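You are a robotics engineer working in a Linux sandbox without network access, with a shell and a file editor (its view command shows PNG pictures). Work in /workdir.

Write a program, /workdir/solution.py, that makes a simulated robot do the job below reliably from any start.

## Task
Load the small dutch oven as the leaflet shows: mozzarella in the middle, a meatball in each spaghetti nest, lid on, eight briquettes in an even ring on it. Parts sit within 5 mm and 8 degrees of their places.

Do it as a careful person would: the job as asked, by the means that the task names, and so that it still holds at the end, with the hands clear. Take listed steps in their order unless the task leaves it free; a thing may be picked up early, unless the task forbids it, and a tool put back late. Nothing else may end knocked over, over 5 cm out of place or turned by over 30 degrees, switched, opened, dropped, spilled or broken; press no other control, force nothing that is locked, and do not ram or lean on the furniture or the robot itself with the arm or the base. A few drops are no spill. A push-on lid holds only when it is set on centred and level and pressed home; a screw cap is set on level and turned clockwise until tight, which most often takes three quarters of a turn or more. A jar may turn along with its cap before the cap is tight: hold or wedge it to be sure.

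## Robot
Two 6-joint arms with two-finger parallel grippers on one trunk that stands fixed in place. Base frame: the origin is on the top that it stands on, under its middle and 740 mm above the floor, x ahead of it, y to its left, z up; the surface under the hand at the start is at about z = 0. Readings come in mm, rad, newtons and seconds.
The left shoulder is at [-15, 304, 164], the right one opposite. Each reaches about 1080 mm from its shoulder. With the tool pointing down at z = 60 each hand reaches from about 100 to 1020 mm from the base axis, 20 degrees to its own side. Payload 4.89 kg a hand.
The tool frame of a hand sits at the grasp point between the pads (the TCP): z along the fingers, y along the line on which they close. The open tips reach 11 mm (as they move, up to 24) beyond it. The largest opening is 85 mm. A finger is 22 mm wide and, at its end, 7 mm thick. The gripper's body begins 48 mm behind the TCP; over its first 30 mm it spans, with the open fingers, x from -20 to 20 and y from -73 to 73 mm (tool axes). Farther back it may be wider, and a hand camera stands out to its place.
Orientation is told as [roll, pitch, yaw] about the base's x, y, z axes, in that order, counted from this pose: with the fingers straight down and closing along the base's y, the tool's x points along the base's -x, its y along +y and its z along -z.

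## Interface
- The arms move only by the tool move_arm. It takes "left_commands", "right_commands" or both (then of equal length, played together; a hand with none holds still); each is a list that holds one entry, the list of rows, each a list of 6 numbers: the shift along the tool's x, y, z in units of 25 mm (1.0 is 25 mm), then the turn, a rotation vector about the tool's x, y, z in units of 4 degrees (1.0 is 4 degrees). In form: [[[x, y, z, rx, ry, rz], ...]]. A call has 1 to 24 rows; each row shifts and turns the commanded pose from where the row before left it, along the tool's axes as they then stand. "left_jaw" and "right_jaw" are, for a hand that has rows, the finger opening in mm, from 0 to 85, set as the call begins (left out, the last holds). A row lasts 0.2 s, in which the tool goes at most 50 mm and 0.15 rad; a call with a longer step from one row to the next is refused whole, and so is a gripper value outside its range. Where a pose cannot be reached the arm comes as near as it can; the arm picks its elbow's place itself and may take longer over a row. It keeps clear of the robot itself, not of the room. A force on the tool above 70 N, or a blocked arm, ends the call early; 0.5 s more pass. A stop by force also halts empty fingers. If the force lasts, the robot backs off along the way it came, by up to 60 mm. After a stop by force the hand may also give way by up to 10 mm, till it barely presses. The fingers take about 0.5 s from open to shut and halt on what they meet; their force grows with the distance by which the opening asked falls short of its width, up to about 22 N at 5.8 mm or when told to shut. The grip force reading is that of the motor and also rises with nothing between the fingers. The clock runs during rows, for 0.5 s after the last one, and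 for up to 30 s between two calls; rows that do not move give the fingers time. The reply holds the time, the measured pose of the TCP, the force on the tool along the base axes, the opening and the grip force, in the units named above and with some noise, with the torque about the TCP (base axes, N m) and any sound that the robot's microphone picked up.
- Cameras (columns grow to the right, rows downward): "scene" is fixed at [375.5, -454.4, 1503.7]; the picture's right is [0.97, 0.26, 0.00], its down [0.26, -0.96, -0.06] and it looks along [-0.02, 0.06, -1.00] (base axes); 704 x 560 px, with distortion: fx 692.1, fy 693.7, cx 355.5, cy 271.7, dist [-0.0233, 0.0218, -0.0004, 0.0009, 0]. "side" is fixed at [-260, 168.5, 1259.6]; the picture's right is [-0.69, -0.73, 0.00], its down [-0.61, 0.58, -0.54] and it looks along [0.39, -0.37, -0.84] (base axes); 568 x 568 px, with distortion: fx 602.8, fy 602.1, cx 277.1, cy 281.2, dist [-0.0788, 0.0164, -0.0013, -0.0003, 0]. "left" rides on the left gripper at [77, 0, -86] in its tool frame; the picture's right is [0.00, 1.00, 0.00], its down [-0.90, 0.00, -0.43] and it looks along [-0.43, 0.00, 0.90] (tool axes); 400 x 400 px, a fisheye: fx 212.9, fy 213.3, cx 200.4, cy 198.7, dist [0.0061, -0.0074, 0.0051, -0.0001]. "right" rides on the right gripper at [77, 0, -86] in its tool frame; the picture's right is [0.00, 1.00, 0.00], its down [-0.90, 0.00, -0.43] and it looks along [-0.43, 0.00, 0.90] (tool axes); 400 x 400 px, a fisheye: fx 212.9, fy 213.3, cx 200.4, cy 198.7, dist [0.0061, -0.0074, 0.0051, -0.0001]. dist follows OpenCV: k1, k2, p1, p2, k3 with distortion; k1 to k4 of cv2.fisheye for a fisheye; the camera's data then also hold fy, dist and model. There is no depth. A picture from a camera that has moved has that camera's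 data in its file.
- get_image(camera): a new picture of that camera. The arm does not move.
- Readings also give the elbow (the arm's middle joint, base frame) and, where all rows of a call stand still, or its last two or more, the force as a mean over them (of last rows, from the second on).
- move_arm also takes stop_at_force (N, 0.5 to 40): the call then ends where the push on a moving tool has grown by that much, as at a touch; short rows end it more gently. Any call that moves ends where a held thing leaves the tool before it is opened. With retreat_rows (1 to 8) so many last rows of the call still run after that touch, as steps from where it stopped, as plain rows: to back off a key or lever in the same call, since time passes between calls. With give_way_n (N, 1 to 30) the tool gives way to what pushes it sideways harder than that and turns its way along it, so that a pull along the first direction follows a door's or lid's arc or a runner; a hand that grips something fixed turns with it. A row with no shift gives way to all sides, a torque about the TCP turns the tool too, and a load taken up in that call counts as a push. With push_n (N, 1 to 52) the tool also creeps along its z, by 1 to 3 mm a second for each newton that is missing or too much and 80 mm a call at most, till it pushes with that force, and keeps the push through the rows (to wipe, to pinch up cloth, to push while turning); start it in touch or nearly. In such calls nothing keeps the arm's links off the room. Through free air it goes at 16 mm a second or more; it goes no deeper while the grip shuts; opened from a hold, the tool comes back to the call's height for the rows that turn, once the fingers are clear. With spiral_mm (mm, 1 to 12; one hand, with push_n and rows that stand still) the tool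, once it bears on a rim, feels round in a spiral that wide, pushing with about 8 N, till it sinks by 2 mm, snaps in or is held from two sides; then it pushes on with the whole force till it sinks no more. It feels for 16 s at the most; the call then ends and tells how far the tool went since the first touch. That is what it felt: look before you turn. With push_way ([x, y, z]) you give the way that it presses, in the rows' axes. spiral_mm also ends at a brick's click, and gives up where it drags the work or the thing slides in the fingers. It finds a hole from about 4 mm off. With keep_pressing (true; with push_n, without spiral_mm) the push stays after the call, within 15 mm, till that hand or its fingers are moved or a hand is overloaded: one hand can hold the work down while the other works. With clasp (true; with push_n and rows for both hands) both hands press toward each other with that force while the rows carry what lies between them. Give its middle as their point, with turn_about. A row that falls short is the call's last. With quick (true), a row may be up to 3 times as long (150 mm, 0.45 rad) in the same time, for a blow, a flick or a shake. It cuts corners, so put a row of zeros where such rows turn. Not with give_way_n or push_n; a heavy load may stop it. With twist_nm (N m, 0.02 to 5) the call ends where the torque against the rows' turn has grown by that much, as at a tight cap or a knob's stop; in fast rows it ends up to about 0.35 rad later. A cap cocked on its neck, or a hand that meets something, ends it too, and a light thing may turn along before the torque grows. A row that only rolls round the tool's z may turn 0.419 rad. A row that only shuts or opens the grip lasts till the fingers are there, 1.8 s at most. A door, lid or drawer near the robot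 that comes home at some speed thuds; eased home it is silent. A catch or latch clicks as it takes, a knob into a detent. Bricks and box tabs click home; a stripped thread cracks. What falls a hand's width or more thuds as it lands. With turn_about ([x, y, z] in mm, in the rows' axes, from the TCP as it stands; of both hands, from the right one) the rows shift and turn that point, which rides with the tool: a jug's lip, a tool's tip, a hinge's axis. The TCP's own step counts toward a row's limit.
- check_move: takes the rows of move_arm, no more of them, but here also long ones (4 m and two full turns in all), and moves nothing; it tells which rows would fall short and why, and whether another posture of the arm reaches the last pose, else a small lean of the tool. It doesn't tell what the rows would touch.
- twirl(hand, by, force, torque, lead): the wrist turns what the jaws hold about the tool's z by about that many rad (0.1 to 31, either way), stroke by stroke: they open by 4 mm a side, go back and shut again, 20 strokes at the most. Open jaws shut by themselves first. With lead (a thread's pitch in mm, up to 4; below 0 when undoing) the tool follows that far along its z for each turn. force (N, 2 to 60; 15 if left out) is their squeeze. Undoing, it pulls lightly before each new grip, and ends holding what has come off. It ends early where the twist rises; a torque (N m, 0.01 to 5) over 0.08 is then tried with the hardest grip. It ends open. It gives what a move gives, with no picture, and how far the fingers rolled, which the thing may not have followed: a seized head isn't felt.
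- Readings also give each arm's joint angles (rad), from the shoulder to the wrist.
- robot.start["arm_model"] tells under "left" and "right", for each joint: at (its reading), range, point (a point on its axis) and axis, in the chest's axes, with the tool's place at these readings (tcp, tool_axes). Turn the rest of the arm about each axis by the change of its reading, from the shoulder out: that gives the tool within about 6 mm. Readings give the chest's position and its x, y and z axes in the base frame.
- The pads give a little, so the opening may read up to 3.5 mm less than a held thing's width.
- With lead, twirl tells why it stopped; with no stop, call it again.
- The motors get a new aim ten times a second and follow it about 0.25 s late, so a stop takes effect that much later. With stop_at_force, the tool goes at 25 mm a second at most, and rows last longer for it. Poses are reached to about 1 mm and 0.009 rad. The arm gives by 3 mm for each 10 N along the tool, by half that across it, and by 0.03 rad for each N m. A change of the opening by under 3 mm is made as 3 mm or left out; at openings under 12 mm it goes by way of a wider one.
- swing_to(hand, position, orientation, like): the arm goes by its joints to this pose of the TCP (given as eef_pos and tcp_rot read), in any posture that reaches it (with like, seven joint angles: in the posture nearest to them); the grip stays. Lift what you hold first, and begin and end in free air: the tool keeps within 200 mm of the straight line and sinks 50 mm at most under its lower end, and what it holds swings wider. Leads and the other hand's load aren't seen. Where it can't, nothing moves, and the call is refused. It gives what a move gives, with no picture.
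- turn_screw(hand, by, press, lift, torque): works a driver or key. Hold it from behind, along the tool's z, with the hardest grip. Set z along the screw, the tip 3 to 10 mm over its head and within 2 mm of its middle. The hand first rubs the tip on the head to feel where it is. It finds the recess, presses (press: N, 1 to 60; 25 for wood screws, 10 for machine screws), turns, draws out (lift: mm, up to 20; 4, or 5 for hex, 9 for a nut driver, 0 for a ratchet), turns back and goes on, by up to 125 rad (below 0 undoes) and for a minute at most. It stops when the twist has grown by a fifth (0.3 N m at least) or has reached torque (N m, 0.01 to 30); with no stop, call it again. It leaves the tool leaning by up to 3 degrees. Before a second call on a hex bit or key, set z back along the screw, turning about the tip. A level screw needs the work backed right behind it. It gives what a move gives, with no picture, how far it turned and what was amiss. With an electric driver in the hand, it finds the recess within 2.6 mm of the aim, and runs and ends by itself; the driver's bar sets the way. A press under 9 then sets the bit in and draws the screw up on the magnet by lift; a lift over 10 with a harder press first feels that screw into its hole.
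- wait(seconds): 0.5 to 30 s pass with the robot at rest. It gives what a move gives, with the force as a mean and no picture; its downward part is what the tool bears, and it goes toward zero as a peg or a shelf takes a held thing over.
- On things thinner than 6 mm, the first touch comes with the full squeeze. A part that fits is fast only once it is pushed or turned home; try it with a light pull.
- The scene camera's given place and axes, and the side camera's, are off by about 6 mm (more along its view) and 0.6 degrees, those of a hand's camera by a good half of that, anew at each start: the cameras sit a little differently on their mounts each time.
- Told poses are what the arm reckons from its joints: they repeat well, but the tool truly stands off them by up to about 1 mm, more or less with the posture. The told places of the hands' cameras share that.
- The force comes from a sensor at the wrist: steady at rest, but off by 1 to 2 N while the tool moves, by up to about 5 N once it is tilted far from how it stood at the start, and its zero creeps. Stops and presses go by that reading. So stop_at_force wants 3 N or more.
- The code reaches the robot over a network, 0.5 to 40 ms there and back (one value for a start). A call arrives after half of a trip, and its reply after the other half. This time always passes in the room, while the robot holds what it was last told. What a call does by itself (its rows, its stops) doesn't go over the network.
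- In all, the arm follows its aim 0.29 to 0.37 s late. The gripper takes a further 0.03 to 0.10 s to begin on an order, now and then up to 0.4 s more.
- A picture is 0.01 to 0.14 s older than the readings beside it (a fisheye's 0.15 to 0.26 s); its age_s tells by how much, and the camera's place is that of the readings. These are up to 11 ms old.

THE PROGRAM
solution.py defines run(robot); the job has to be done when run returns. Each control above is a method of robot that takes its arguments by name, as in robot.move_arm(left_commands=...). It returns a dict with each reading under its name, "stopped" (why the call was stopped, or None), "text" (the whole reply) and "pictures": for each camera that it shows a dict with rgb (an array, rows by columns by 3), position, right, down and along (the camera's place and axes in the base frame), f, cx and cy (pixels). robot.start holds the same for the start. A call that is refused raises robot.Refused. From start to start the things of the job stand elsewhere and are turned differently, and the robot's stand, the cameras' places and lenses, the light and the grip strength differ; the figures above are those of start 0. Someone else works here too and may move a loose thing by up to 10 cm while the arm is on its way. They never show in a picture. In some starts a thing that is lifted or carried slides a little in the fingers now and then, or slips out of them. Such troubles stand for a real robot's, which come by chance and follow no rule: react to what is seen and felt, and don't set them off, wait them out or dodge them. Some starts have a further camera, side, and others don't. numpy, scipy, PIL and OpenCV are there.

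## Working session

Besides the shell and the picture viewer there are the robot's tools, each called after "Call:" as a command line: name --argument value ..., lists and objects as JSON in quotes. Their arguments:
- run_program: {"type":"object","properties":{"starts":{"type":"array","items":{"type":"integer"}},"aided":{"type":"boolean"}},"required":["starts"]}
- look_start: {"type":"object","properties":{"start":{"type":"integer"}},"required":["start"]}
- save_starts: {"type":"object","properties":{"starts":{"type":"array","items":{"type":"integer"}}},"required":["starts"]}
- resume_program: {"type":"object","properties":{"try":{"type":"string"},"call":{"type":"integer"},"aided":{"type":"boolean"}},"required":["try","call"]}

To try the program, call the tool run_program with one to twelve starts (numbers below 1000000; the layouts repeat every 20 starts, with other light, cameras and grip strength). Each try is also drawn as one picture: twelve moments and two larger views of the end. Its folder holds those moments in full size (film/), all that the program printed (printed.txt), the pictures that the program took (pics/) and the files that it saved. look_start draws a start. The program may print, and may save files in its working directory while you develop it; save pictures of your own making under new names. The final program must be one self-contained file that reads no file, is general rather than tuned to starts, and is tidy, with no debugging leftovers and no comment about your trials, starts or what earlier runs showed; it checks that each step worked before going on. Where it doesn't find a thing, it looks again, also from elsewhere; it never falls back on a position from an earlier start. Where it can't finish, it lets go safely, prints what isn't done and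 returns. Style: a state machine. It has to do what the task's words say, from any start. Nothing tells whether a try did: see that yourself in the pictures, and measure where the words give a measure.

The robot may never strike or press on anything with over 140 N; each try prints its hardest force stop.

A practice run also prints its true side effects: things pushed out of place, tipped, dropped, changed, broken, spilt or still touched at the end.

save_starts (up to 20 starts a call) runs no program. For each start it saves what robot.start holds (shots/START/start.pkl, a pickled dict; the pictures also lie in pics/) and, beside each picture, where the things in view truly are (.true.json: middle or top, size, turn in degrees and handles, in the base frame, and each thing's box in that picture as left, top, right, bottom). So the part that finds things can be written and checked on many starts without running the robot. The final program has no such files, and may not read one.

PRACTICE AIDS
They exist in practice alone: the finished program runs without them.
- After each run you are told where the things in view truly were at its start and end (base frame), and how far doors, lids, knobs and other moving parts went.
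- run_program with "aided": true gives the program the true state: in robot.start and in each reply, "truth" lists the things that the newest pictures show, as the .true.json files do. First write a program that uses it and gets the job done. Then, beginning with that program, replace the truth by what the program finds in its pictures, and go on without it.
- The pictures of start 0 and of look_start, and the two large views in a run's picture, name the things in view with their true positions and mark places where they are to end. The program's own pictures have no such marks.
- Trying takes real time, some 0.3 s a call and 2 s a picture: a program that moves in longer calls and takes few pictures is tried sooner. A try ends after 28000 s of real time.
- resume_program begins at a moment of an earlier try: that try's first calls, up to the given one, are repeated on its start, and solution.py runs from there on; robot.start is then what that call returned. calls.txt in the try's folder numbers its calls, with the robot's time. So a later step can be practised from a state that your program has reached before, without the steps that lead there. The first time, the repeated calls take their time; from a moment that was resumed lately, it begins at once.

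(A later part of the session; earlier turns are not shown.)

Call:
run_program --starts '[40,41,43,45,46,47,49,51,53,57,59,44]' --aided true

```text
start 40: the program ran to its end; ended at 675 s after 392 calls; force stops 0; side effects: none; picture: runs/015_start40/film.png
truly, at the start (base frame, mm): small oven lid middle [244.0, -683.0, 26.0], turned 104.0 degrees; mozzarella piece middle [240.0, -7.0, 15.0], turned 65.0 degrees; spaghetti nest middle [300.0, -44.0, 17.0], turned -115.0 degrees; frozen meatball middle [214.0, -61.0, 18.0], turned -115.0 degrees; spaghetti nest middle [265.0, -118.0, 17.0], turned -45.0 degrees; frozen meatball middle [188.0, -116.0, 18.0], turned -15.0 degrees; spaghetti nest middle [230.0, -193.0, 17.0], turned 25.0 degrees; frozen meatball middle [163.0, -170.0, 18.0], turned 85.0 degrees; quick-light briquette middle [436.0, -4.0, 17.0], turned -83.0 degrees; quick-light briquette middle [443.0, -72.0, 17.0], turned -79.0 degrees; quick-light briquette middle [450.0, -140.0, 17.0], turned -86.0 degrees; quick-light briquette middle [457.0, -207.0, 17.0], turned -89.0 degrees; quick-light briquette middle [504.0, 3.0, 17.0], turned -91.0 degrees; quick-light briquette middle [511.0, -65.0, 17.0], turned -90.0 degrees; quick-light briquette middle [517.0, -133.0, 17.0], turned -85.0 degrees; quick-light briquette middle [524.0, -200.0, 17.0], turned -91.0 degrees
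truly, at the end (base frame, mm): small oven lid middle [325.0, -400.0, 124.0], turned 89.0 degrees; mozzarella piece middle [325.0, -399.0, 44.0], turned 35.0 degrees; spaghetti nest middle [300.0, -445.0, 46.0], turned 140.0 degrees; frozen meatball middle [300.0, -444.0, 58.0], turned -131.0 degrees; spaghetti nest middle [300.0, -355.0, 46.0], turned 28.0 degrees; frozen meatball middle [299.0, -354.0, 58.0], turned -15.0 degrees; spaghetti nest middle [378.0, -399.0, 46.0], turned 11.0 degrees; frozen meatball middle [377.0, -400.0, 58.0], turned 24.0 degrees; quick-light briquette middle [274.0, -449.0, 123.0], turned 44.0 degrees; quick-light briquette middle [255.0, -400.0, 123.0], turned 1.0 degrees; quick-light briquette middle [276.0, -348.0, 123.0], turned 44.0 degrees; quick-light briquette middle [374.0, -452.0, 123.0], turned -45.0 degrees; quick-light briquette middle [377.0, -349.0, 123.0], turned -135.0 degrees; quick-light briquette middle [326.0, -471.0, 123.0], turned 0.0 degrees; quick-light briquette middle [396.0, -400.0, 123.0], turned 180.0 degrees; quick-light briquette middle [326.0, -329.0, 123.0], turned -90.0 degrees
The oven is loaded.
time 675 calls 392 pics 70 cpu 42 snags 0 retries {} repeats []

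start 41: the program ran to its end; ended at 446 s after 252 calls; force stops 0; side effects: none; picture: runs/015_start41/film.png
truly, at the start (base frame, mm): small oven lid middle [321.0, -518.0, 26.0], turned 98.0 degrees; mozzarella piece middle [195.0, 145.0, 15.0], turned 92.0 degrees; spaghetti nest middle [265.0, 139.0, 17.0], turned -88.0 degrees; frozen meatball middle [197.0, 85.0, 18.0], turned -88.0 degrees; spaghetti nest middle [269.0, 58.0, 17.0], turned -18.0 degrees; frozen meatball middle [200.0, 25.0, 18.0], turned 12.0 degrees; spaghetti nest middle [272.0, -24.0, 17.0], turned 52.0 degrees; frozen meatball middle [203.0, -35.0, 18.0], turned 112.0 degrees; quick-light briquette middle [479.0, 157.0, 17.0], turned -99.0 degrees; quick-light briquette middle [467.0, 90.0, 17.0], turned -95.0 degrees; quick-light briquette middle [456.0, 23.0, 17.0], turned -102.0 degrees; quick-light briquette middle [444.0, -44.0, 17.0], turned -104.0 degrees; quick-light briquette middle [546.0, 145.0, 17.0], turned -106.0 degrees; quick-light briquette middle [534.0, 78.0, 17.0], turned -106.0 degrees; quick-light briquette middle [523.0, 11.0, 17.0], turned -101.0 degrees; quick-light briquette middle [511.0, -56.0, 17.0], turned -106.0 degrees
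truly, at the end (base frame, mm): small oven lid middle [321.0, -518.0, 26.0], turned 98.0 degrees; mozzarella piece middle [194.0, 146.0, 15.0], turned 93.0 degrees; spaghetti nest middle [265.0, 139.0, 17.0], turned -88.0 degrees; frozen meatball middle [197.0, 85.0, 18.0], turned -88.0 degrees; spaghetti nest middle [269.0, 58.0, 17.0], turned -18.0 degrees; frozen meatball middle [200.0, 25.0, 18.0], turned 12.0 degrees; spaghetti nest middle [272.0, -24.0, 17.0], turned 52.0 degrees; frozen meatball middle [203.0, -35.0, 18.0], turned 112.0 degrees; quick-light briquette middle [479.0, 157.0, 17.0], turned -99.0 degrees; quick-light briquette middle [467.0, 90.0, 17.0], turned -95.0 degrees; quick-light briquette middle [456.0, 23.0, 17.0], turned -102.0 degrees; quick-light briquette middle [444.0, -44.0, 17.0], turned -104.0 degrees; quick-light briquette middle [546.0, 145.0, 17.0], turned -106.0 degrees; quick-light briquette middle [534.0, 78.0, 17.0], turned -106.0 degrees; quick-light briquette middle [523.0, 11.0, 17.0], turned -101.0 degrees; quick-light briquette middle [511.0, -56.0, 17.0], turned -106.0 degrees
pick: stopped in row 4 (right hand): the held thing left the tool; the commanded pose is now the measured one
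pick: the fingers missed the mozzarella
pick: stopped in row 4 (left hand): the held thing left the tool; the commanded pose is now the measured one
Not done: 1 x mozzarella, 3 x nest, 3 x meatball, 1 x lid, 8 x briquette
time 446 calls 252 pics 51 cpu 44 snags 9 retries {0: 9} repeats [7]

start 43: the program ran to its end; ended at 840 s after 477 calls; force stops 0; side effects: none; picture: runs/015_start43/film.png
truly, at the start (base frame, mm): small oven lid middle [257.0, -683.0, 26.0], turned 159.0 degrees; mozzarella piece middle [177.0, -33.0, 15.0], turned 100.0 degrees; spaghetti nest middle [247.0, -29.0, 17.0], turned -80.0 degrees; frozen meatball middle [187.0, -92.0, 18.0], turned -80.0 degrees; spaghetti nest middle [261.0, -110.0, 17.0], turned -10.0 degrees; frozen meatball middle [197.0, -152.0, 18.0], turned 20.0 degrees; spaghetti nest middle [275.0, -191.0, 17.0], turned 60.0 degrees; frozen meatball middle [208.0, -211.0, 18.0], turned 120.0 degrees; quick-light briquette middle [399.0, -5.0, 17.0], turned -85.0 degrees; quick-light briquette middle [404.0, -73.0, 17.0], turned -81.0 degrees; quick-light briquette middle [409.0, -140.0, 17.0], turned -88.0 degrees; quick-light briquette middle [414.0, -208.0, 17.0], turned -90.0 degrees; quick-light briquette middle [467.0, 0.0, 17.0], turned -92.0 degrees; quick-light briquette middle [472.0, -68.0, 17.0], turned -92.0 degrees; quick-light briquette middle [477.0, -135.0, 17.0], turned -87.0 degrees; quick-light briquette middle [482.0, -203.0, 17.0], turned -92.0 degrees
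truly, at the end (base frame, mm): small oven lid middle [326.0, -399.0, 124.0], turned 91.0 degrees; mozzarella piece middle [324.0, -400.0, 44.0], turned 114.0 degrees; spaghetti nest middle [299.0, -445.0, 46.0], turned 55.0 degrees; frozen meatball middle [300.0, -354.0, 58.0], turned -149.0 degrees; spaghetti nest middle [299.0, -355.0, 46.0], turned 172.0 degrees; frozen meatball middle [376.0, -400.0, 58.0], turned 18.0 degrees; spaghetti nest middle [376.0, -399.0, 46.0], turned 149.0 degrees; frozen meatball middle [301.0, -445.0, 58.0], turned 96.0 degrees; quick-light briquette middle [253.0, -400.0, 123.0], turned 90.0 degrees; quick-light briquette middle [396.0, -401.0, 123.0], turned 180.0 degrees; quick-light briquette middle [275.0, -450.0, 123.0], turned -45.0 degrees; quick-light briquette middle [275.0, -350.0, 123.0], turned 135.0 degrees; quick-light briquette middle [326.0, -472.0, 123.0], turned 90.0 degrees; quick-light briquette middle [375.0, -349.0, 123.0], turned 45.0 degrees; quick-light briquette middle [325.0, -328.0, 123.0], turned -180.0 degrees; quick-light briquette middle [376.0, -450.0, 123.0], turned -135.0 degrees
pick: stopped in row 4 (right hand): the held thing left the tool; the commanded pose is now the measured one
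pick: stopped in row 4 (left hand): the held thing left the tool; the commanded pose is now the measured one
place: the mozzarella is no longer in the hand
The oven is loaded.
time 840 calls 477 pics 86 cpu 68 snags 3 retries {0: 3} repeats []

start 45: the program ran to its end; ended at 415 s after 236 calls; force stops 0; side effects: none; picture: runs/015_start45/film.png
truly, at the start (base frame, mm): small oven lid middle [268.0, -320.0, 26.0], turned -87.0 degrees; mozzarella piece middle [220.0, 406.0, 15.0], turned 77.0 degrees; spaghetti nest middle [286.0, 382.0, 17.0], turned -103.0 degrees; frozen meatball middle [206.0, 347.0, 18.0], turned -103.0 degrees; spaghetti nest middle [267.0, 302.0, 17.0], turned -33.0 degrees; frozen meatball middle [192.0, 289.0, 18.0], turned -3.0 degrees; spaghetti nest middle [249.0, 222.0, 17.0], turned 37.0 degrees; frozen meatball middle [179.0, 230.0, 18.0], turned 97.0 degrees; quick-light briquette middle [441.0, 418.0, 17.0], turned -93.0 degrees; quick-light briquette middle [437.0, 351.0, 17.0], turned -88.0 degrees; quick-light briquette middle [432.0, 283.0, 17.0], turned -95.0 degrees; quick-light briquette middle [428.0, 215.0, 17.0], turned -98.0 degrees; quick-light briquette middle [509.0, 414.0, 17.0], turned -100.0 degrees; quick-light briquette middle [505.0, 346.0, 17.0], turned -100.0 degrees; quick-light briquette middle [500.0, 278.0, 17.0], turned -95.0 degrees; quick-light briquette middle [496.0, 211.0, 17.0], turned -100.0 degrees
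truly, at the end (base frame, mm): small oven lid middle [268.0, -320.0, 26.0], turned -87.0 degrees; mozzarella piece middle [219.0, 406.0, 15.0], turned 77.0 degrees; spaghetti nest middle [286.0, 382.0, 17.0], turned -103.0 degrees; frozen meatball middle [206.0, 347.0, 18.0], turned -103.0 degrees; spaghetti nest middle [267.0, 302.0, 17.0], turned -33.0 degrees; frozen meatball middle [192.0, 289.0, 18.0], turned -3.0 degrees; spaghetti nest middle [249.0, 222.0, 17.0], turned 37.0 degrees; frozen meatball middle [179.0, 230.0, 18.0], turned 97.0 degrees; quick-light briquette middle [441.0, 418.0, 17.0], turned -93.0 degrees; quick-light briquette middle [437.0, 351.0, 17.0], turned -88.0 degrees; quick-light briquette middle [432.0, 283.0, 17.0], turned -95.0 degrees; quick-light briquette middle [428.0, 215.0, 17.0], turned -98.0 degrees; quick-light briquette middle [509.0, 414.0, 17.0], turned -100.0 degrees; quick-light briquette middle [505.0, 346.0, 17.0], turned -100.0 degrees; quick-light briquette middle [500.0, 278.0, 17.0], turned -95.0 degrees; quick-light briquette middle [496.0, 211.0, 17.0], turned -100.0 degrees
pick: stopped in row 4 (left hand): the held thing left the tool; the commanded pose is now the measured one
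pick: the fingers missed the mozzarella
Not done: 1 x mozzarella, 3 x nest, 3 x meatball, 1 x lid, 8 x briquette
time 414 calls 236 pics 47 cpu 34 snags 9 retries {0: 9} repeats [8]

start 46: the program ran to its end; ended at 859 s after 486 calls; force stops 0; side effects: none; picture: runs/015_start46/film.png
truly, at the start (base frame, mm): small oven lid middle [236.0, -814.0, 26.0], turned 116.0 degrees; mozzarella piece middle [167.0, -115.0, 15.0], turned 106.0 degrees; spaghetti nest middle [237.0, -104.0, 17.0], turned -74.0 degrees; frozen meatball middle [184.0, -173.0, 18.0], turned -74.0 degrees; spaghetti nest middle [259.0, -183.0, 17.0], turned -4.0 degrees; frozen meatball middle [200.0, -231.0, 18.0], turned 26.0 degrees; spaghetti nest middle [281.0, -262.0, 17.0], turned 66.0 degrees; frozen meatball middle [216.0, -288.0, 18.0], turned 126.0 degrees; quick-light briquette middle [418.0, -85.0, 17.0], turned -89.0 degrees; quick-light briquette middle [418.0, -153.0, 17.0], turned -85.0 degrees; quick-light briquette middle [418.0, -221.0, 17.0], turned -92.0 degrees; quick-light briquette middle [417.0, -289.0, 17.0], turned -95.0 degrees; quick-light briquette middle [486.0, -85.0, 17.0], turned -97.0 degrees; quick-light briquette middle [486.0, -153.0, 17.0], turned -96.0 degrees; quick-light briquette middle [486.0, -221.0, 17.0], turned -91.0 degrees; quick-light briquette middle [485.0, -289.0, 17.0], turned -97.0 degrees
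truly, at the end (base frame, mm): small oven lid middle [326.0, -500.0, 124.0], turned 90.0 degrees; mozzarella piece middle [326.0, -499.0, 44.0], turned 151.0 degrees; spaghetti nest middle [378.0, -499.0, 46.0], turned 151.0 degrees; frozen meatball middle [299.0, -546.0, 58.0], turned -151.0 degrees; spaghetti nest middle [298.0, -547.0, 46.0], turned -54.0 degrees; frozen meatball middle [300.0, -456.0, 58.0], turned -30.0 degrees; spaghetti nest middle [300.0, -454.0, 46.0], turned 25.0 degrees; frozen meatball middle [377.0, -501.0, 59.0], turned 27.0 degrees; quick-light briquette middle [397.0, -499.0, 123.0], turned -90.0 degrees; quick-light briquette middle [255.0, -502.0, 123.0], turned 91.0 degrees; quick-light briquette middle [276.0, -450.0, 123.0], turned -44.0 degrees; quick-light briquette middle [276.0, -552.0, 123.0], turned 136.0 degrees; quick-light briquette middle [376.0, -450.0, 123.0], turned -134.0 degrees; quick-light briquette middle [326.0, -429.0, 123.0], turned -180.0 degrees; quick-light briquette middle [376.0, -551.0, 123.0], turned -135.0 degrees; quick-light briquette middle [327.0, -571.0, 123.0], turned -180.0 degrees
pick: stopped in row 4 (right hand): the held thing left the tool; the commanded pose is now the measured one
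The oven is loaded.
time 859 calls 486 pics 93 cpu 80 snags 2 retries {0: 3} repeats [2]

start 47: the program ran to its end; ended at 657 s after 390 calls; force stops 0; side effects: none; picture: runs/015_start47/film.png
truly, at the start (base frame, mm): small oven lid middle [261.0, -602.0, 26.0], turned 69.0 degrees; mozzarella piece middle [202.0, 62.0, 15.0], turned 105.0 degrees; spaghetti nest middle [272.0, 73.0, 17.0], turned -75.0 degrees; frozen meatball middle [217.0, 4.0, 18.0], turned -75.0 degrees; spaghetti nest middle [293.0, -7.0, 17.0], turned -5.0 degrees; frozen meatball middle [233.0, -54.0, 18.0], turned 25.0 degrees; spaghetti nest middle [314.0, -86.0, 17.0], turned 65.0 degrees; frozen meatball middle [248.0, -112.0, 18.0], turned 125.0 degrees; quick-light briquette middle [440.0, 92.0, 17.0], turned -76.0 degrees; quick-light briquette middle [455.0, 26.0, 17.0], turned -72.0 degrees; quick-light briquette middle [470.0, -40.0, 17.0], turned -79.0 degrees; quick-light briquette middle [485.0, -107.0, 17.0], turned -82.0 degrees; quick-light briquette middle [507.0, 107.0, 17.0], turned -84.0 degrees; quick-light briquette middle [522.0, 41.0, 17.0], turned -83.0 degrees; quick-light briquette middle [536.0, -25.0, 17.0], turned -78.0 degrees; quick-light briquette middle [551.0, -92.0, 17.0], turned -84.0 degrees
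truly, at the end (base frame, mm): small oven lid middle [326.0, -301.0, 124.0], turned 90.0 degrees; mozzarella piece middle [326.0, -300.0, 44.0], turned 45.0 degrees; spaghetti nest middle [299.0, -344.0, 46.0], turned 45.0 degrees; frozen meatball middle [298.0, -343.0, 58.0], turned -124.0 degrees; spaghetti nest middle [300.0, -255.0, 46.0], turned 9.0 degrees; frozen meatball middle [299.0, -256.0, 58.0], turned -37.0 degrees; spaghetti nest middle [376.0, -299.0, 46.0], turned -56.0 degrees; frozen meatball middle [375.0, -301.0, 58.0], turned 96.0 degrees; quick-light briquette middle [396.0, -301.0, 123.0], turned -90.0 degrees; quick-light briquette middle [274.0, -250.0, 123.0], turned -135.0 degrees; quick-light briquette middle [254.0, -299.0, 123.0], turned 90.0 degrees; quick-light briquette middle [275.0, -350.0, 123.0], turned 45.0 degrees; quick-light briquette middle [375.0, -250.0, 123.0], turned -135.0 degrees; quick-light briquette middle [325.0, -228.0, 123.0], turned -90.0 degrees; quick-light briquette middle [374.0, -351.0, 123.0], turned -135.0 degrees; quick-light briquette middle [323.0, -371.0, 123.0], turned -90.0 degrees
The oven is loaded.
time 657 calls 390 pics 70 cpu 43 snags 0 retries {} repeats []

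start 49: the program ran to its end; ended at 858 s after 483 calls; force stops 0; side effects: none; picture: runs/015_start49/film.png
truly, at the start (base frame, mm): small oven lid middle [286.0, -589.0, 26.0], turned 145.0 degrees; mozzarella piece middle [113.0, 114.0, 15.0], turned 107.0 degrees; spaghetti nest middle [182.0, 126.0, 17.0], turned -73.0 degrees; frozen meatball middle [130.0, 56.0, 18.0], turned -73.0 degrees; spaghetti nest middle [206.0, 48.0, 17.0], turned -3.0 degrees; frozen meatball middle [148.0, -1.0, 18.0], turned 27.0 degrees; spaghetti nest middle [230.0, -31.0, 17.0], turned 67.0 degrees; frozen meatball middle [165.0, -59.0, 18.0], turned 127.0 degrees; quick-light briquette middle [357.0, 138.0, 17.0], turned -90.0 degrees; quick-light briquette middle [357.0, 70.0, 17.0], turned -85.0 degrees; quick-light briquette middle [356.0, 2.0, 17.0], turned -93.0 degrees; quick-light briquette middle [355.0, -66.0, 17.0], turned -95.0 degrees; quick-light briquette middle [425.0, 137.0, 17.0], turned -97.0 degrees; quick-light briquette middle [425.0, 69.0, 17.0], turned -97.0 degrees; quick-light briquette middle [424.0, 1.0, 17.0], turned -92.0 degrees; quick-light briquette middle [423.0, -67.0, 17.0], turned -97.0 degrees
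truly, at the end (base frame, mm): small oven lid middle [276.0, -250.0, 124.0], turned 90.0 degrees; mozzarella piece middle [276.0, -249.0, 44.0], turned 91.0 degrees; spaghetti nest middle [250.0, -295.0, 46.0], turned 77.0 degrees; frozen meatball middle [251.0, -295.0, 58.0], turned -117.0 degrees; spaghetti nest middle [249.0, -204.0, 46.0], turned 27.0 degrees; frozen meatball middle [251.0, -206.0, 58.0], turned -16.0 degrees; spaghetti nest middle [328.0, -250.0, 46.0], turned 81.0 degrees; frozen meatball middle [328.0, -249.0, 58.0], turned 146.0 degrees; quick-light briquette middle [347.0, -250.0, 123.0], turned -90.0 degrees; quick-light briquette middle [276.0, -178.0, 123.0], turned 0.0 degrees; quick-light briquette middle [225.0, -199.0, 123.0], turned -45.0 degrees; quick-light briquette middle [204.0, -250.0, 123.0], turned -90.0 degrees; quick-light briquette middle [327.0, -200.0, 123.0], turned -45.0 degrees; quick-light briquette middle [276.0, -321.0, 123.0], turned -179.0 degrees; quick-light briquette middle [326.0, -300.0, 123.0], turned 45.0 degrees; quick-light briquette middle [226.0, -300.0, 123.0], turned -135.0 degrees
pick: stopped in row 4 (right hand): the held thing left the tool; the commanded pose is now the measured one
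pick: stopped in row 4 (left hand): the held thing left the tool; the commanded pose is now the measured one
The oven is loaded.
time 858 calls 483 pics 89 cpu 63 snags 2 retries {0: 3} repeats []

start 51: the program ran to its end; ended at 466 s after 251 calls; force stops 0; side effects: mozzarella broken; picture: runs/015_start51/film.png
truly, at the start (base frame, mm): small oven lid middle [226.0, -663.0, 26.0], turned 171.0 degrees; mozzarella piece middle [182.0, 16.0, 15.0], turned 95.0 degrees; spaghetti nest middle [252.0, 14.0, 17.0], turned -85.0 degrees; frozen meatball middle [187.0, -44.0, 18.0], turned -85.0 degrees; spaghetti nest middle [260.0, -68.0, 17.0], turned -15.0 degrees; frozen meatball middle [193.0, -104.0, 18.0], turned 15.0 degrees; spaghetti nest middle [267.0, -149.0, 17.0], turned 55.0 degrees; frozen meatball middle [198.0, -164.0, 18.0], turned 115.0 degrees; quick-light briquette middle [482.0, 57.0, 17.0], turned -103.0 degrees; quick-light briquette middle [466.0, -9.0, 17.0], turned -98.0 degrees; quick-light briquette middle [450.0, -75.0, 17.0], turned -105.0 degrees; quick-light briquette middle [434.0, -141.0, 17.0], turned -108.0 degrees; quick-light briquette middle [548.0, 41.0, 17.0], turned -110.0 degrees; quick-light briquette middle [532.0, -25.0, 17.0], turned -109.0 degrees; quick-light briquette middle [516.0, -91.0, 17.0], turned -104.0 degrees; quick-light briquette middle [501.0, -157.0, 17.0], turned -110.0 degrees
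truly, at the end (base frame, mm): small oven lid middle [226.0, -663.0, 26.0], turned 171.0 degrees; mozzarella piece middle [181.0, 18.0, 15.0], turned 95.0 degrees; spaghetti nest middle [252.0, 14.0, 17.0], turned -85.0 degrees; frozen meatball middle [187.0, -44.0, 18.0], turned -85.0 degrees; spaghetti nest middle [260.0, -68.0, 17.0], turned -15.0 degrees; frozen meatball middle [193.0, -104.0, 18.0], turned 15.0 degrees; spaghetti nest middle [267.0, -149.0, 17.0], turned 55.0 degrees; frozen meatball middle [198.0, -164.0, 18.0], turned 115.0 degrees; quick-light briquette middle [482.0, 57.0, 17.0], turned -103.0 degrees; quick-light briquette middle [466.0, -9.0, 17.0], turned -98.0 degrees; quick-light briquette middle [450.0, -75.0, 17.0], turned -105.0 degrees; quick-light briquette middle [434.0, -141.0, 17.0], turned -108.0 degrees; quick-light briquette middle [548.0, 41.0, 17.0], turned -110.0 degrees; quick-light briquette middle [532.0, -25.0, 17.0], turned -109.0 degrees; quick-light briquette middle [516.0, -91.0, 17.0], turned -104.0 degrees; quick-light briquette middle [501.0, -157.0, 17.0], turned -110.0 degrees
pick: stopped in row 4 (right hand): the held thing left the tool; the commanded pose is now the measured one
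pick: stopped in row 4 (left hand): the held thing left the tool; the commanded pose is now the measured one
pick: the fingers missed the mozzarella
Not done: 1 x mozzarella, 3 x nest, 3 x meatball, 1 x lid, 8 x briquette
time 466 calls 251 pics 47 cpu 43 snags 9 retries {0: 9} repeats [7]

start 53: the program ran to its end; ended at 993 s after 589 calls; force stops 0; side effects: none; picture: runs/015_start53/film.png
truly, at the start (base frame, mm): small oven lid middle [347.0, -392.0, 26.0], turned 15.0 degrees; mozzarella piece middle [175.0, 284.0, 15.0], turned 80.0 degrees; spaghetti nest middle [243.0, 263.0, 17.0], turned -100.0 degrees; frozen meatball middle [164.0, 225.0, 18.0], turned -100.0 degrees; spaghetti nest middle [228.0, 183.0, 17.0], turned -30.0 degrees; frozen meatball middle [154.0, 166.0, 18.0], turned 0.0 degrees; spaghetti nest middle [213.0, 102.0, 17.0], turned 40.0 degrees; frozen meatball middle [143.0, 107.0, 18.0], turned 100.0 degrees; quick-light briquette middle [463.0, 310.0, 17.0], turned -97.0 degrees; quick-light briquette middle [454.0, 242.0, 17.0], turned -93.0 degrees; quick-light briquette middle [444.0, 175.0, 17.0], turned -100.0 degrees; quick-light briquette middle [434.0, 108.0, 17.0], turned -103.0 degrees; quick-light briquette middle [531.0, 300.0, 17.0], turned -105.0 degrees; quick-light briquette middle [521.0, 233.0, 17.0], turned -104.0 degrees; quick-light briquette middle [511.0, 166.0, 17.0], turned -99.0 degrees; quick-light briquette middle [502.0, 98.0, 17.0], turned -105.0 degrees
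truly, at the end (base frame, mm): small oven lid middle [326.0, -100.0, 124.0], turned 90.0 degrees; mozzarella piece middle [325.0, -100.0, 44.0], turned 61.0 degrees; spaghetti nest middle [299.0, -147.0, 46.0], turned -11.0 degrees; frozen meatball middle [297.0, -148.0, 58.0], turned -73.0 degrees; spaghetti nest middle [300.0, -54.0, 46.0], turned -76.0 degrees; frozen meatball middle [300.0, -52.0, 58.0], turned 0.0 degrees; spaghetti nest middle [377.0, -100.0, 46.0], turned 100.0 degrees; frozen meatball middle [378.0, -101.0, 58.0], turned 99.0 degrees; quick-light briquette middle [396.0, -100.0, 123.0], turned -1.0 degrees; quick-light briquette middle [376.0, -151.0, 123.0], turned 45.0 degrees; quick-light briquette middle [326.0, -171.0, 123.0], turned 90.0 degrees; quick-light briquette middle [276.0, -151.0, 123.0], turned -134.0 degrees; quick-light briquette middle [375.0, -49.0, 123.0], turned -45.0 degrees; quick-light briquette middle [327.0, -28.0, 123.0], turned 180.0 degrees; quick-light briquette middle [276.0, -48.0, 123.0], turned -135.0 degrees; quick-light briquette middle [253.0, -99.0, 123.0], turned 0.0 degrees
pick: stopped in row 4 (left hand): the held thing left the tool; the commanded pose is now the measured one
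place: the mozzarella is no longer in the hand
pick: the fingers missed the mozzarella
The oven is loaded.
time 993 calls 589 pics 111 cpu 70 snags 9 retries {0: 8} repeats [5, 3]

start 57: the program ran to its end; ended at 689 s after 403 calls; force stops 0; side effects: none; picture: runs/015_start57/film.png
truly, at the start (base frame, mm): small oven lid middle [183.0, -797.0, 26.0], turned 161.0 degrees; mozzarella piece middle [153.0, -133.0, 15.0], turned 93.0 degrees; spaghetti nest middle [224.0, -138.0, 17.0], turned -87.0 degrees; frozen meatball middle [156.0, -193.0, 18.0], turned -87.0 degrees; spaghetti nest middle [228.0, -220.0, 17.0], turned -17.0 degrees; frozen meatball middle [159.0, -253.0, 18.0], turned 13.0 degrees; spaghetti nest middle [232.0, -301.0, 17.0], turned 53.0 degrees; frozen meatball middle [162.0, -313.0, 18.0], turned 113.0 degrees; quick-light briquette middle [430.0, -106.0, 17.0], turned -79.0 degrees; quick-light briquette middle [443.0, -173.0, 17.0], turned -74.0 degrees; quick-light briquette middle [455.0, -240.0, 17.0], turned -81.0 degrees; quick-light briquette middle [468.0, -306.0, 17.0], turned -84.0 degrees; quick-light briquette middle [497.0, -93.0, 17.0], turned -86.0 degrees; quick-light briquette middle [510.0, -160.0, 17.0], turned -85.0 degrees; quick-light briquette middle [522.0, -227.0, 17.0], turned -80.0 degrees; quick-light briquette middle [535.0, -294.0, 17.0], turned -86.0 degrees
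truly, at the end (base frame, mm): small oven lid middle [326.0, -499.0, 124.0], turned -90.0 degrees; mozzarella piece middle [325.0, -499.0, 44.0], turned 17.0 degrees; spaghetti nest middle [298.0, -545.0, 46.0], turned -72.0 degrees; frozen meatball middle [300.0, -453.0, 58.0], turned -162.0 degrees; spaghetti nest middle [377.0, -500.0, 46.0], turned -63.0 degrees; frozen meatball middle [375.0, -502.0, 58.0], turned -130.0 degrees; spaghetti nest middle [300.0, -454.0, 46.0], turned -52.0 degrees; frozen meatball middle [302.0, -546.0, 59.0], turned 22.0 degrees; quick-light briquette middle [396.0, -500.0, 123.0], turned -90.0 degrees; quick-light briquette middle [276.0, -449.0, 123.0], turned -45.0 degrees; quick-light briquette middle [325.0, -570.0, 123.0], turned 180.0 degrees; quick-light briquette middle [275.0, -549.0, 123.0], turned -134.0 degrees; quick-light briquette middle [376.0, -447.0, 123.0], turned 135.0 degrees; quick-light briquette middle [325.0, -427.0, 123.0], turned 180.0 degrees; quick-light briquette middle [375.0, -550.0, 123.0], turned -135.0 degrees; quick-light briquette middle [255.0, -497.0, 123.0], turned 0.0 degrees
The oven is loaded.
time 689 calls 403 pics 73 cpu 46 snags 0 retries {} repeats []

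start 59: the program ran to its end; ended at 726 s after 425 calls; force stops 0; side effects: none; picture: runs/015_start59/film.png
truly, at the start (base frame, mm): small oven lid middle [348.0, -413.0, 26.0], turned -116.0 degrees; mozzarella piece middle [185.0, 286.0, 15.0], turned 98.0 degrees; spaghetti nest middle [255.0, 288.0, 17.0], turned -82.0 degrees; frozen meatball middle [193.0, 226.0, 18.0], turned -82.0 degrees; spaghetti nest middle [267.0, 207.0, 17.0], turned -12.0 degrees; frozen meatball middle [202.0, 167.0, 18.0], turned 18.0 degrees; spaghetti nest middle [279.0, 125.0, 17.0], turned 58.0 degrees; frozen meatball middle [211.0, 107.0, 18.0], turned 118.0 degrees; quick-light briquette middle [410.0, 285.0, 17.0], turned -85.0 degrees; quick-light briquette middle [415.0, 218.0, 17.0], turned -81.0 degrees; quick-light briquette middle [420.0, 150.0, 17.0], turned -88.0 degrees; quick-light briquette middle [425.0, 82.0, 17.0], turned -91.0 degrees; quick-light briquette middle [478.0, 290.0, 17.0], turned -93.0 degrees; quick-light briquette middle [483.0, 222.0, 17.0], turned -92.0 degrees; quick-light briquette middle [488.0, 155.0, 17.0], turned -87.0 degrees; quick-light briquette middle [492.0, 87.0, 17.0], turned -93.0 degrees
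truly, at the end (base frame, mm): small oven lid middle [323.0, -100.0, 124.0], turned -90.0 degrees; mozzarella piece middle [326.0, -99.0, 44.0], turned 82.0 degrees; spaghetti nest middle [298.0, -146.0, 46.0], turned -7.0 degrees; frozen meatball middle [297.0, -146.0, 58.0], turned -74.0 degrees; spaghetti nest middle [300.0, -54.0, 46.0], turned 4.0 degrees; frozen meatball middle [300.0, -55.0, 58.0], turned 4.0 degrees; spaghetti nest middle [378.0, -100.0, 46.0], turned 28.0 degrees; frozen meatball middle [379.0, -98.0, 58.0], turned 117.0 degrees; quick-light briquette middle [394.0, -102.0, 123.0], turned 0.0 degrees; quick-light briquette middle [372.0, -153.0, 123.0], turned 44.0 degrees; quick-light briquette middle [273.0, -150.0, 123.0], turned 135.0 degrees; quick-light briquette middle [252.0, -100.0, 123.0], turned 180.0 degrees; quick-light briquette middle [375.0, -51.0, 123.0], turned -135.0 degrees; quick-light briquette middle [324.0, -31.0, 123.0], turned 90.0 degrees; quick-light briquette middle [272.0, -51.0, 123.0], turned 45.0 degrees; quick-light briquette middle [324.0, -171.0, 123.0], turned -90.0 degrees
pick: stopped in row 4 (left hand): the held thing left the tool; the commanded pose is now the measured one
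place: the mozzarella is no longer in the hand
The oven is loaded.
time 726 calls 425 pics 79 cpu 52 snags 2 retries {0: 2} repeats []

start 44: the program ran to its end; ended at 794 s after 463 calls; force stops 0; side effects: none; picture: runs/015_start44/film.png
truly, at the start (base frame, mm): small oven lid middle [316.0, -404.0, 26.0], turned -39.0 degrees; mozzarella piece middle [138.0, 273.0, 15.0], turned 114.0 degrees; spaghetti nest middle [205.0, 294.0, 17.0], turned -66.0 degrees; frozen meatball middle [162.0, 218.0, 18.0], turned -66.0 degrees; spaghetti nest middle [238.0, 219.0, 17.0], turned 4.0 degrees; frozen meatball middle [187.0, 163.0, 18.0], turned 34.0 degrees; spaghetti nest middle [272.0, 144.0, 17.0], turned 74.0 degrees; frozen meatball middle [211.0, 108.0, 18.0], turned 134.0 degrees; quick-light briquette middle [438.0, 321.0, 17.0], turned -91.0 degrees; quick-light briquette middle [436.0, 253.0, 17.0], turned -87.0 degrees; quick-light briquette middle [434.0, 185.0, 17.0], turned -94.0 degrees; quick-light briquette middle [431.0, 117.0, 17.0], turned -97.0 degrees; quick-light briquette middle [506.0, 318.0, 17.0], turned -99.0 degrees; quick-light briquette middle [504.0, 250.0, 17.0], turned -98.0 degrees; quick-light briquette middle [502.0, 182.0, 17.0], turned -93.0 degrees; quick-light briquette middle [499.0, 114.0, 17.0], turned -99.0 degrees
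truly, at the end (base frame, mm): small oven lid middle [325.0, -101.0, 124.0], turned 90.0 degrees; mozzarella piece middle [325.0, -102.0, 44.0], turned 114.0 degrees; spaghetti nest middle [299.0, -145.0, 46.0], turned 38.0 degrees; frozen meatball middle [299.0, -145.0, 58.0], turned -45.0 degrees; spaghetti nest middle [299.0, -55.0, 46.0], turned -11.0 degrees; frozen meatball middle [300.0, -57.0, 58.0], turned 48.0 degrees; spaghetti nest middle [377.0, -101.0, 46.0], turned 163.0 degrees; frozen meatball middle [378.0, -101.0, 58.0], turned 134.0 degrees; quick-light briquette middle [396.0, -101.0, 123.0], turned -90.0 degrees; quick-light briquette middle [374.0, -151.0, 123.0], turned 45.0 degrees; quick-light briquette middle [326.0, -171.0, 123.0], turned -180.0 degrees; quick-light briquette middle [254.0, -100.0, 123.0], turned -91.0 degrees; quick-light briquette middle [378.0, -51.0, 123.0], turned -45.0 degrees; quick-light briquette middle [325.0, -28.0, 123.0], turned 90.0 degrees; quick-light briquette middle [274.0, -50.0, 123.0], turned -135.0 degrees; quick-light briquette middle [274.0, -151.0, 123.0], turned -45.0 degrees
pick: stopped in row 4 (left hand): the held thing left the tool; the commanded pose is now the measured one
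The oven is loaded.
time 794 calls 463 pics 90 cpu 73 snags 1 retries {0: 2} repeats []
```

```bash
cd /workdir; ls dev; ls runs | tail -30; cat dev/tr.sh; for s in 41 45 51; do echo "== $s"; grep -n "jaw 33.8" runs/015_start$s/trace.txt | cut -c1-260; done
```

```text
M13.npy
build.sh
cache
ed.py
explore_head.py
fake.py
geo.py
leaf.py
leafx.npy
lib.py
m005.npy
mounts.pkl
o1.txt
o2.txt
p_arm.py
p_dbg.py
p_find.py
p_head.py
p_job.py
p_kit.py
p_move.py
p_room.py
p_view.py
replay.py
rooms.pkl
t1.py
t10.py
t11.py
t12.py
t13.py
t14.py
t15.py
t16.py
t17.py
t18.py
t19.py
t2.py
t20.py
t21.py
t22.py
t23.py
t3.py
t30.py
t31.py
t32.py
t33.py
t34.py
t35.py
t36.py
t37.py
t38.py
t39.py
t4.py
t40.py
t41.py
t42.py
t43.py
t44.py
t45.py
t46.py
t47.py
t48.py
t49.py
t5.py
t50.py
t51.py
t52.py
t53.py
t54.py
t6.py
t7.py
t8.py
t9.py
tail.py
tr.sh
x1.py
x2.py
x3.py
x4.py
013_start30
013_start31
013_start32
013_start34
013_start35
013_start36
014_start13
014_start22
014_start23
014_start28
014_start30
014_start32
014_start34
014_start35
014_start36
014_start38
014_start39
014_start9
015_start40
015_start41
015_start43
015_start44
015_start45
015_start46
015_start47
015_start49
015_start51
015_start53
015_start57
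015_start59
#!/bin/bash
# tr.sh run regex before after
grep -n -B${3:-6} -A${4:-6} -E "$2" /workdir/runs/$1/trace.txt | cut -c1-${5:-175}
== 41
30:      36 jaw 33.8 [194.7 143.2  34.9] F [0.4 0.1 0.3] w 34.0 g 0.3 stopped in row 4 (right hand): the held thing left the tool; the comma 
63:      78 jaw 33.8 [193.8 142.2  37.3] F [ 0.  -0.5  0.2] w 34.4 g 0.2  
82:      101 jaw 33.8 [196.5 145.5  36.4] F [0.9 0.  0.2] w 34.0 g 0.9 stopped in row 4 (left hand): the held thing left the tool; the comman 
99:      125 jaw 33.8 [197.9 144.6  33.5] F [-0.1 -0.6  0.1] w 34.4 g 0.1  
116:      147 jaw 33.8 [194.2 144.5  35.1] F [ 0.8 -0.7  0.5] w 34.4 g 0.2  
133:      169 jaw 33.8 [193.2 144.   36.8] F [ 0.2 -0.4 -0.1] w 34.4 g 0.6  
150:      190 jaw 33.8 [195.6 145.9  36.7] F [0.7 0.6 1. ] w 34.4 g 0.7  
167:      215 jaw 33.8 [194.6 144.8  35.9] F [-0.2 -0.4 -0.1] w 34.0 g 0.0  
184:      237 jaw 33.8 [194.7 144.   35.9] F [1.6 0.4 0.6] w 34.4 g 0.1  
== 45
41:      51 jaw 33.8 [227.5 403.1  35. ] F [-0.3  0.6 -0.5] w 33.6 g 0.0 stopped in row 4 (left hand): the held thing left the tool; the comman 
58:      72 jaw 33.8 [227.3 403.2  34. ] F [-0.8  1.  -0.4] w 34.4 g 0.1  
75:      95 jaw 33.8 [226.4 403.5  34.2] F [-0.1  0.2  0. ] w 34.0 g 0.2  
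92:      116 jaw 33.8 [226.3 403.2  34.4] F [-1.3  0.6  1. ] w 34.4 g 0.2  
109:      137 jaw 33.8 [227.3 403.   34.3] F [-1.1  0.5 -0.1] w 34.0 g 0.0  
126:      159 jaw 33.8 [227.1 403.5  34.2] F [-1.1  0.4  0.2] w 34.4 g 0.0  
143:      180 jaw 33.8 [226.7 403.   35.9] F [-0.5 -0.2 -0.1] w 34.4 g 0.0  
160:      202 jaw 33.8 [226.1 403.7  34.5] F [-0.8  0.5 -0.2] w 34.0 g 0.1  
177:      223 jaw 33.8 [226.3 403.8  33.9] F [-1.2  0.4 -0.2] w 34.0 g 0.1  
== 51
23:      29 jaw 33.8 [182.2  16.8  38.2] F [ 0.2  0.2 -0.2] w 36.0 g 0.1 stopped in row 4 (right hand): the held thing left the tool; the comma 
56:      74 jaw 33.8 [184.9  14.   36.2] F [0.2 0.  1.2] w 34.4 g 0.1 stopped in row 4 (left hand): the held thing left the tool; the comman 
73:      95 jaw 33.8 [180.4  14.   37.1] F [-0.7  0.6  0.7] w 34.4 g 0.0  
90:      121 jaw 33.8 [181.9  17.4  36.1] F [-0.1  0.1  0.1] w 33.9 g 0.0  
107:      143 jaw 33.8 [181.7  19.6  35.2] F [ 0.7 -0.4 -0.3] w 33.9 g 0.0  
124:      168 jaw 33.8 [182.6  19.2  37.3] F [ 0.  -0.2  0.6] w 33.9 g 0.0  
141:      189 jaw 33.8 [182.7  18.3  36.5] F [-0.1 -0.6  0.7] w 33.9 g 0.1  
158:      216 jaw 33.8 [180.6  16.4  35.1] F [-0.4  0.1  0.5] w 33.9 g 0.1  
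175:      237 jaw 33.8 [181.8  17.5  36.7] F [-0.4  0.4  0.3] w 34.4 g 0.0  
```

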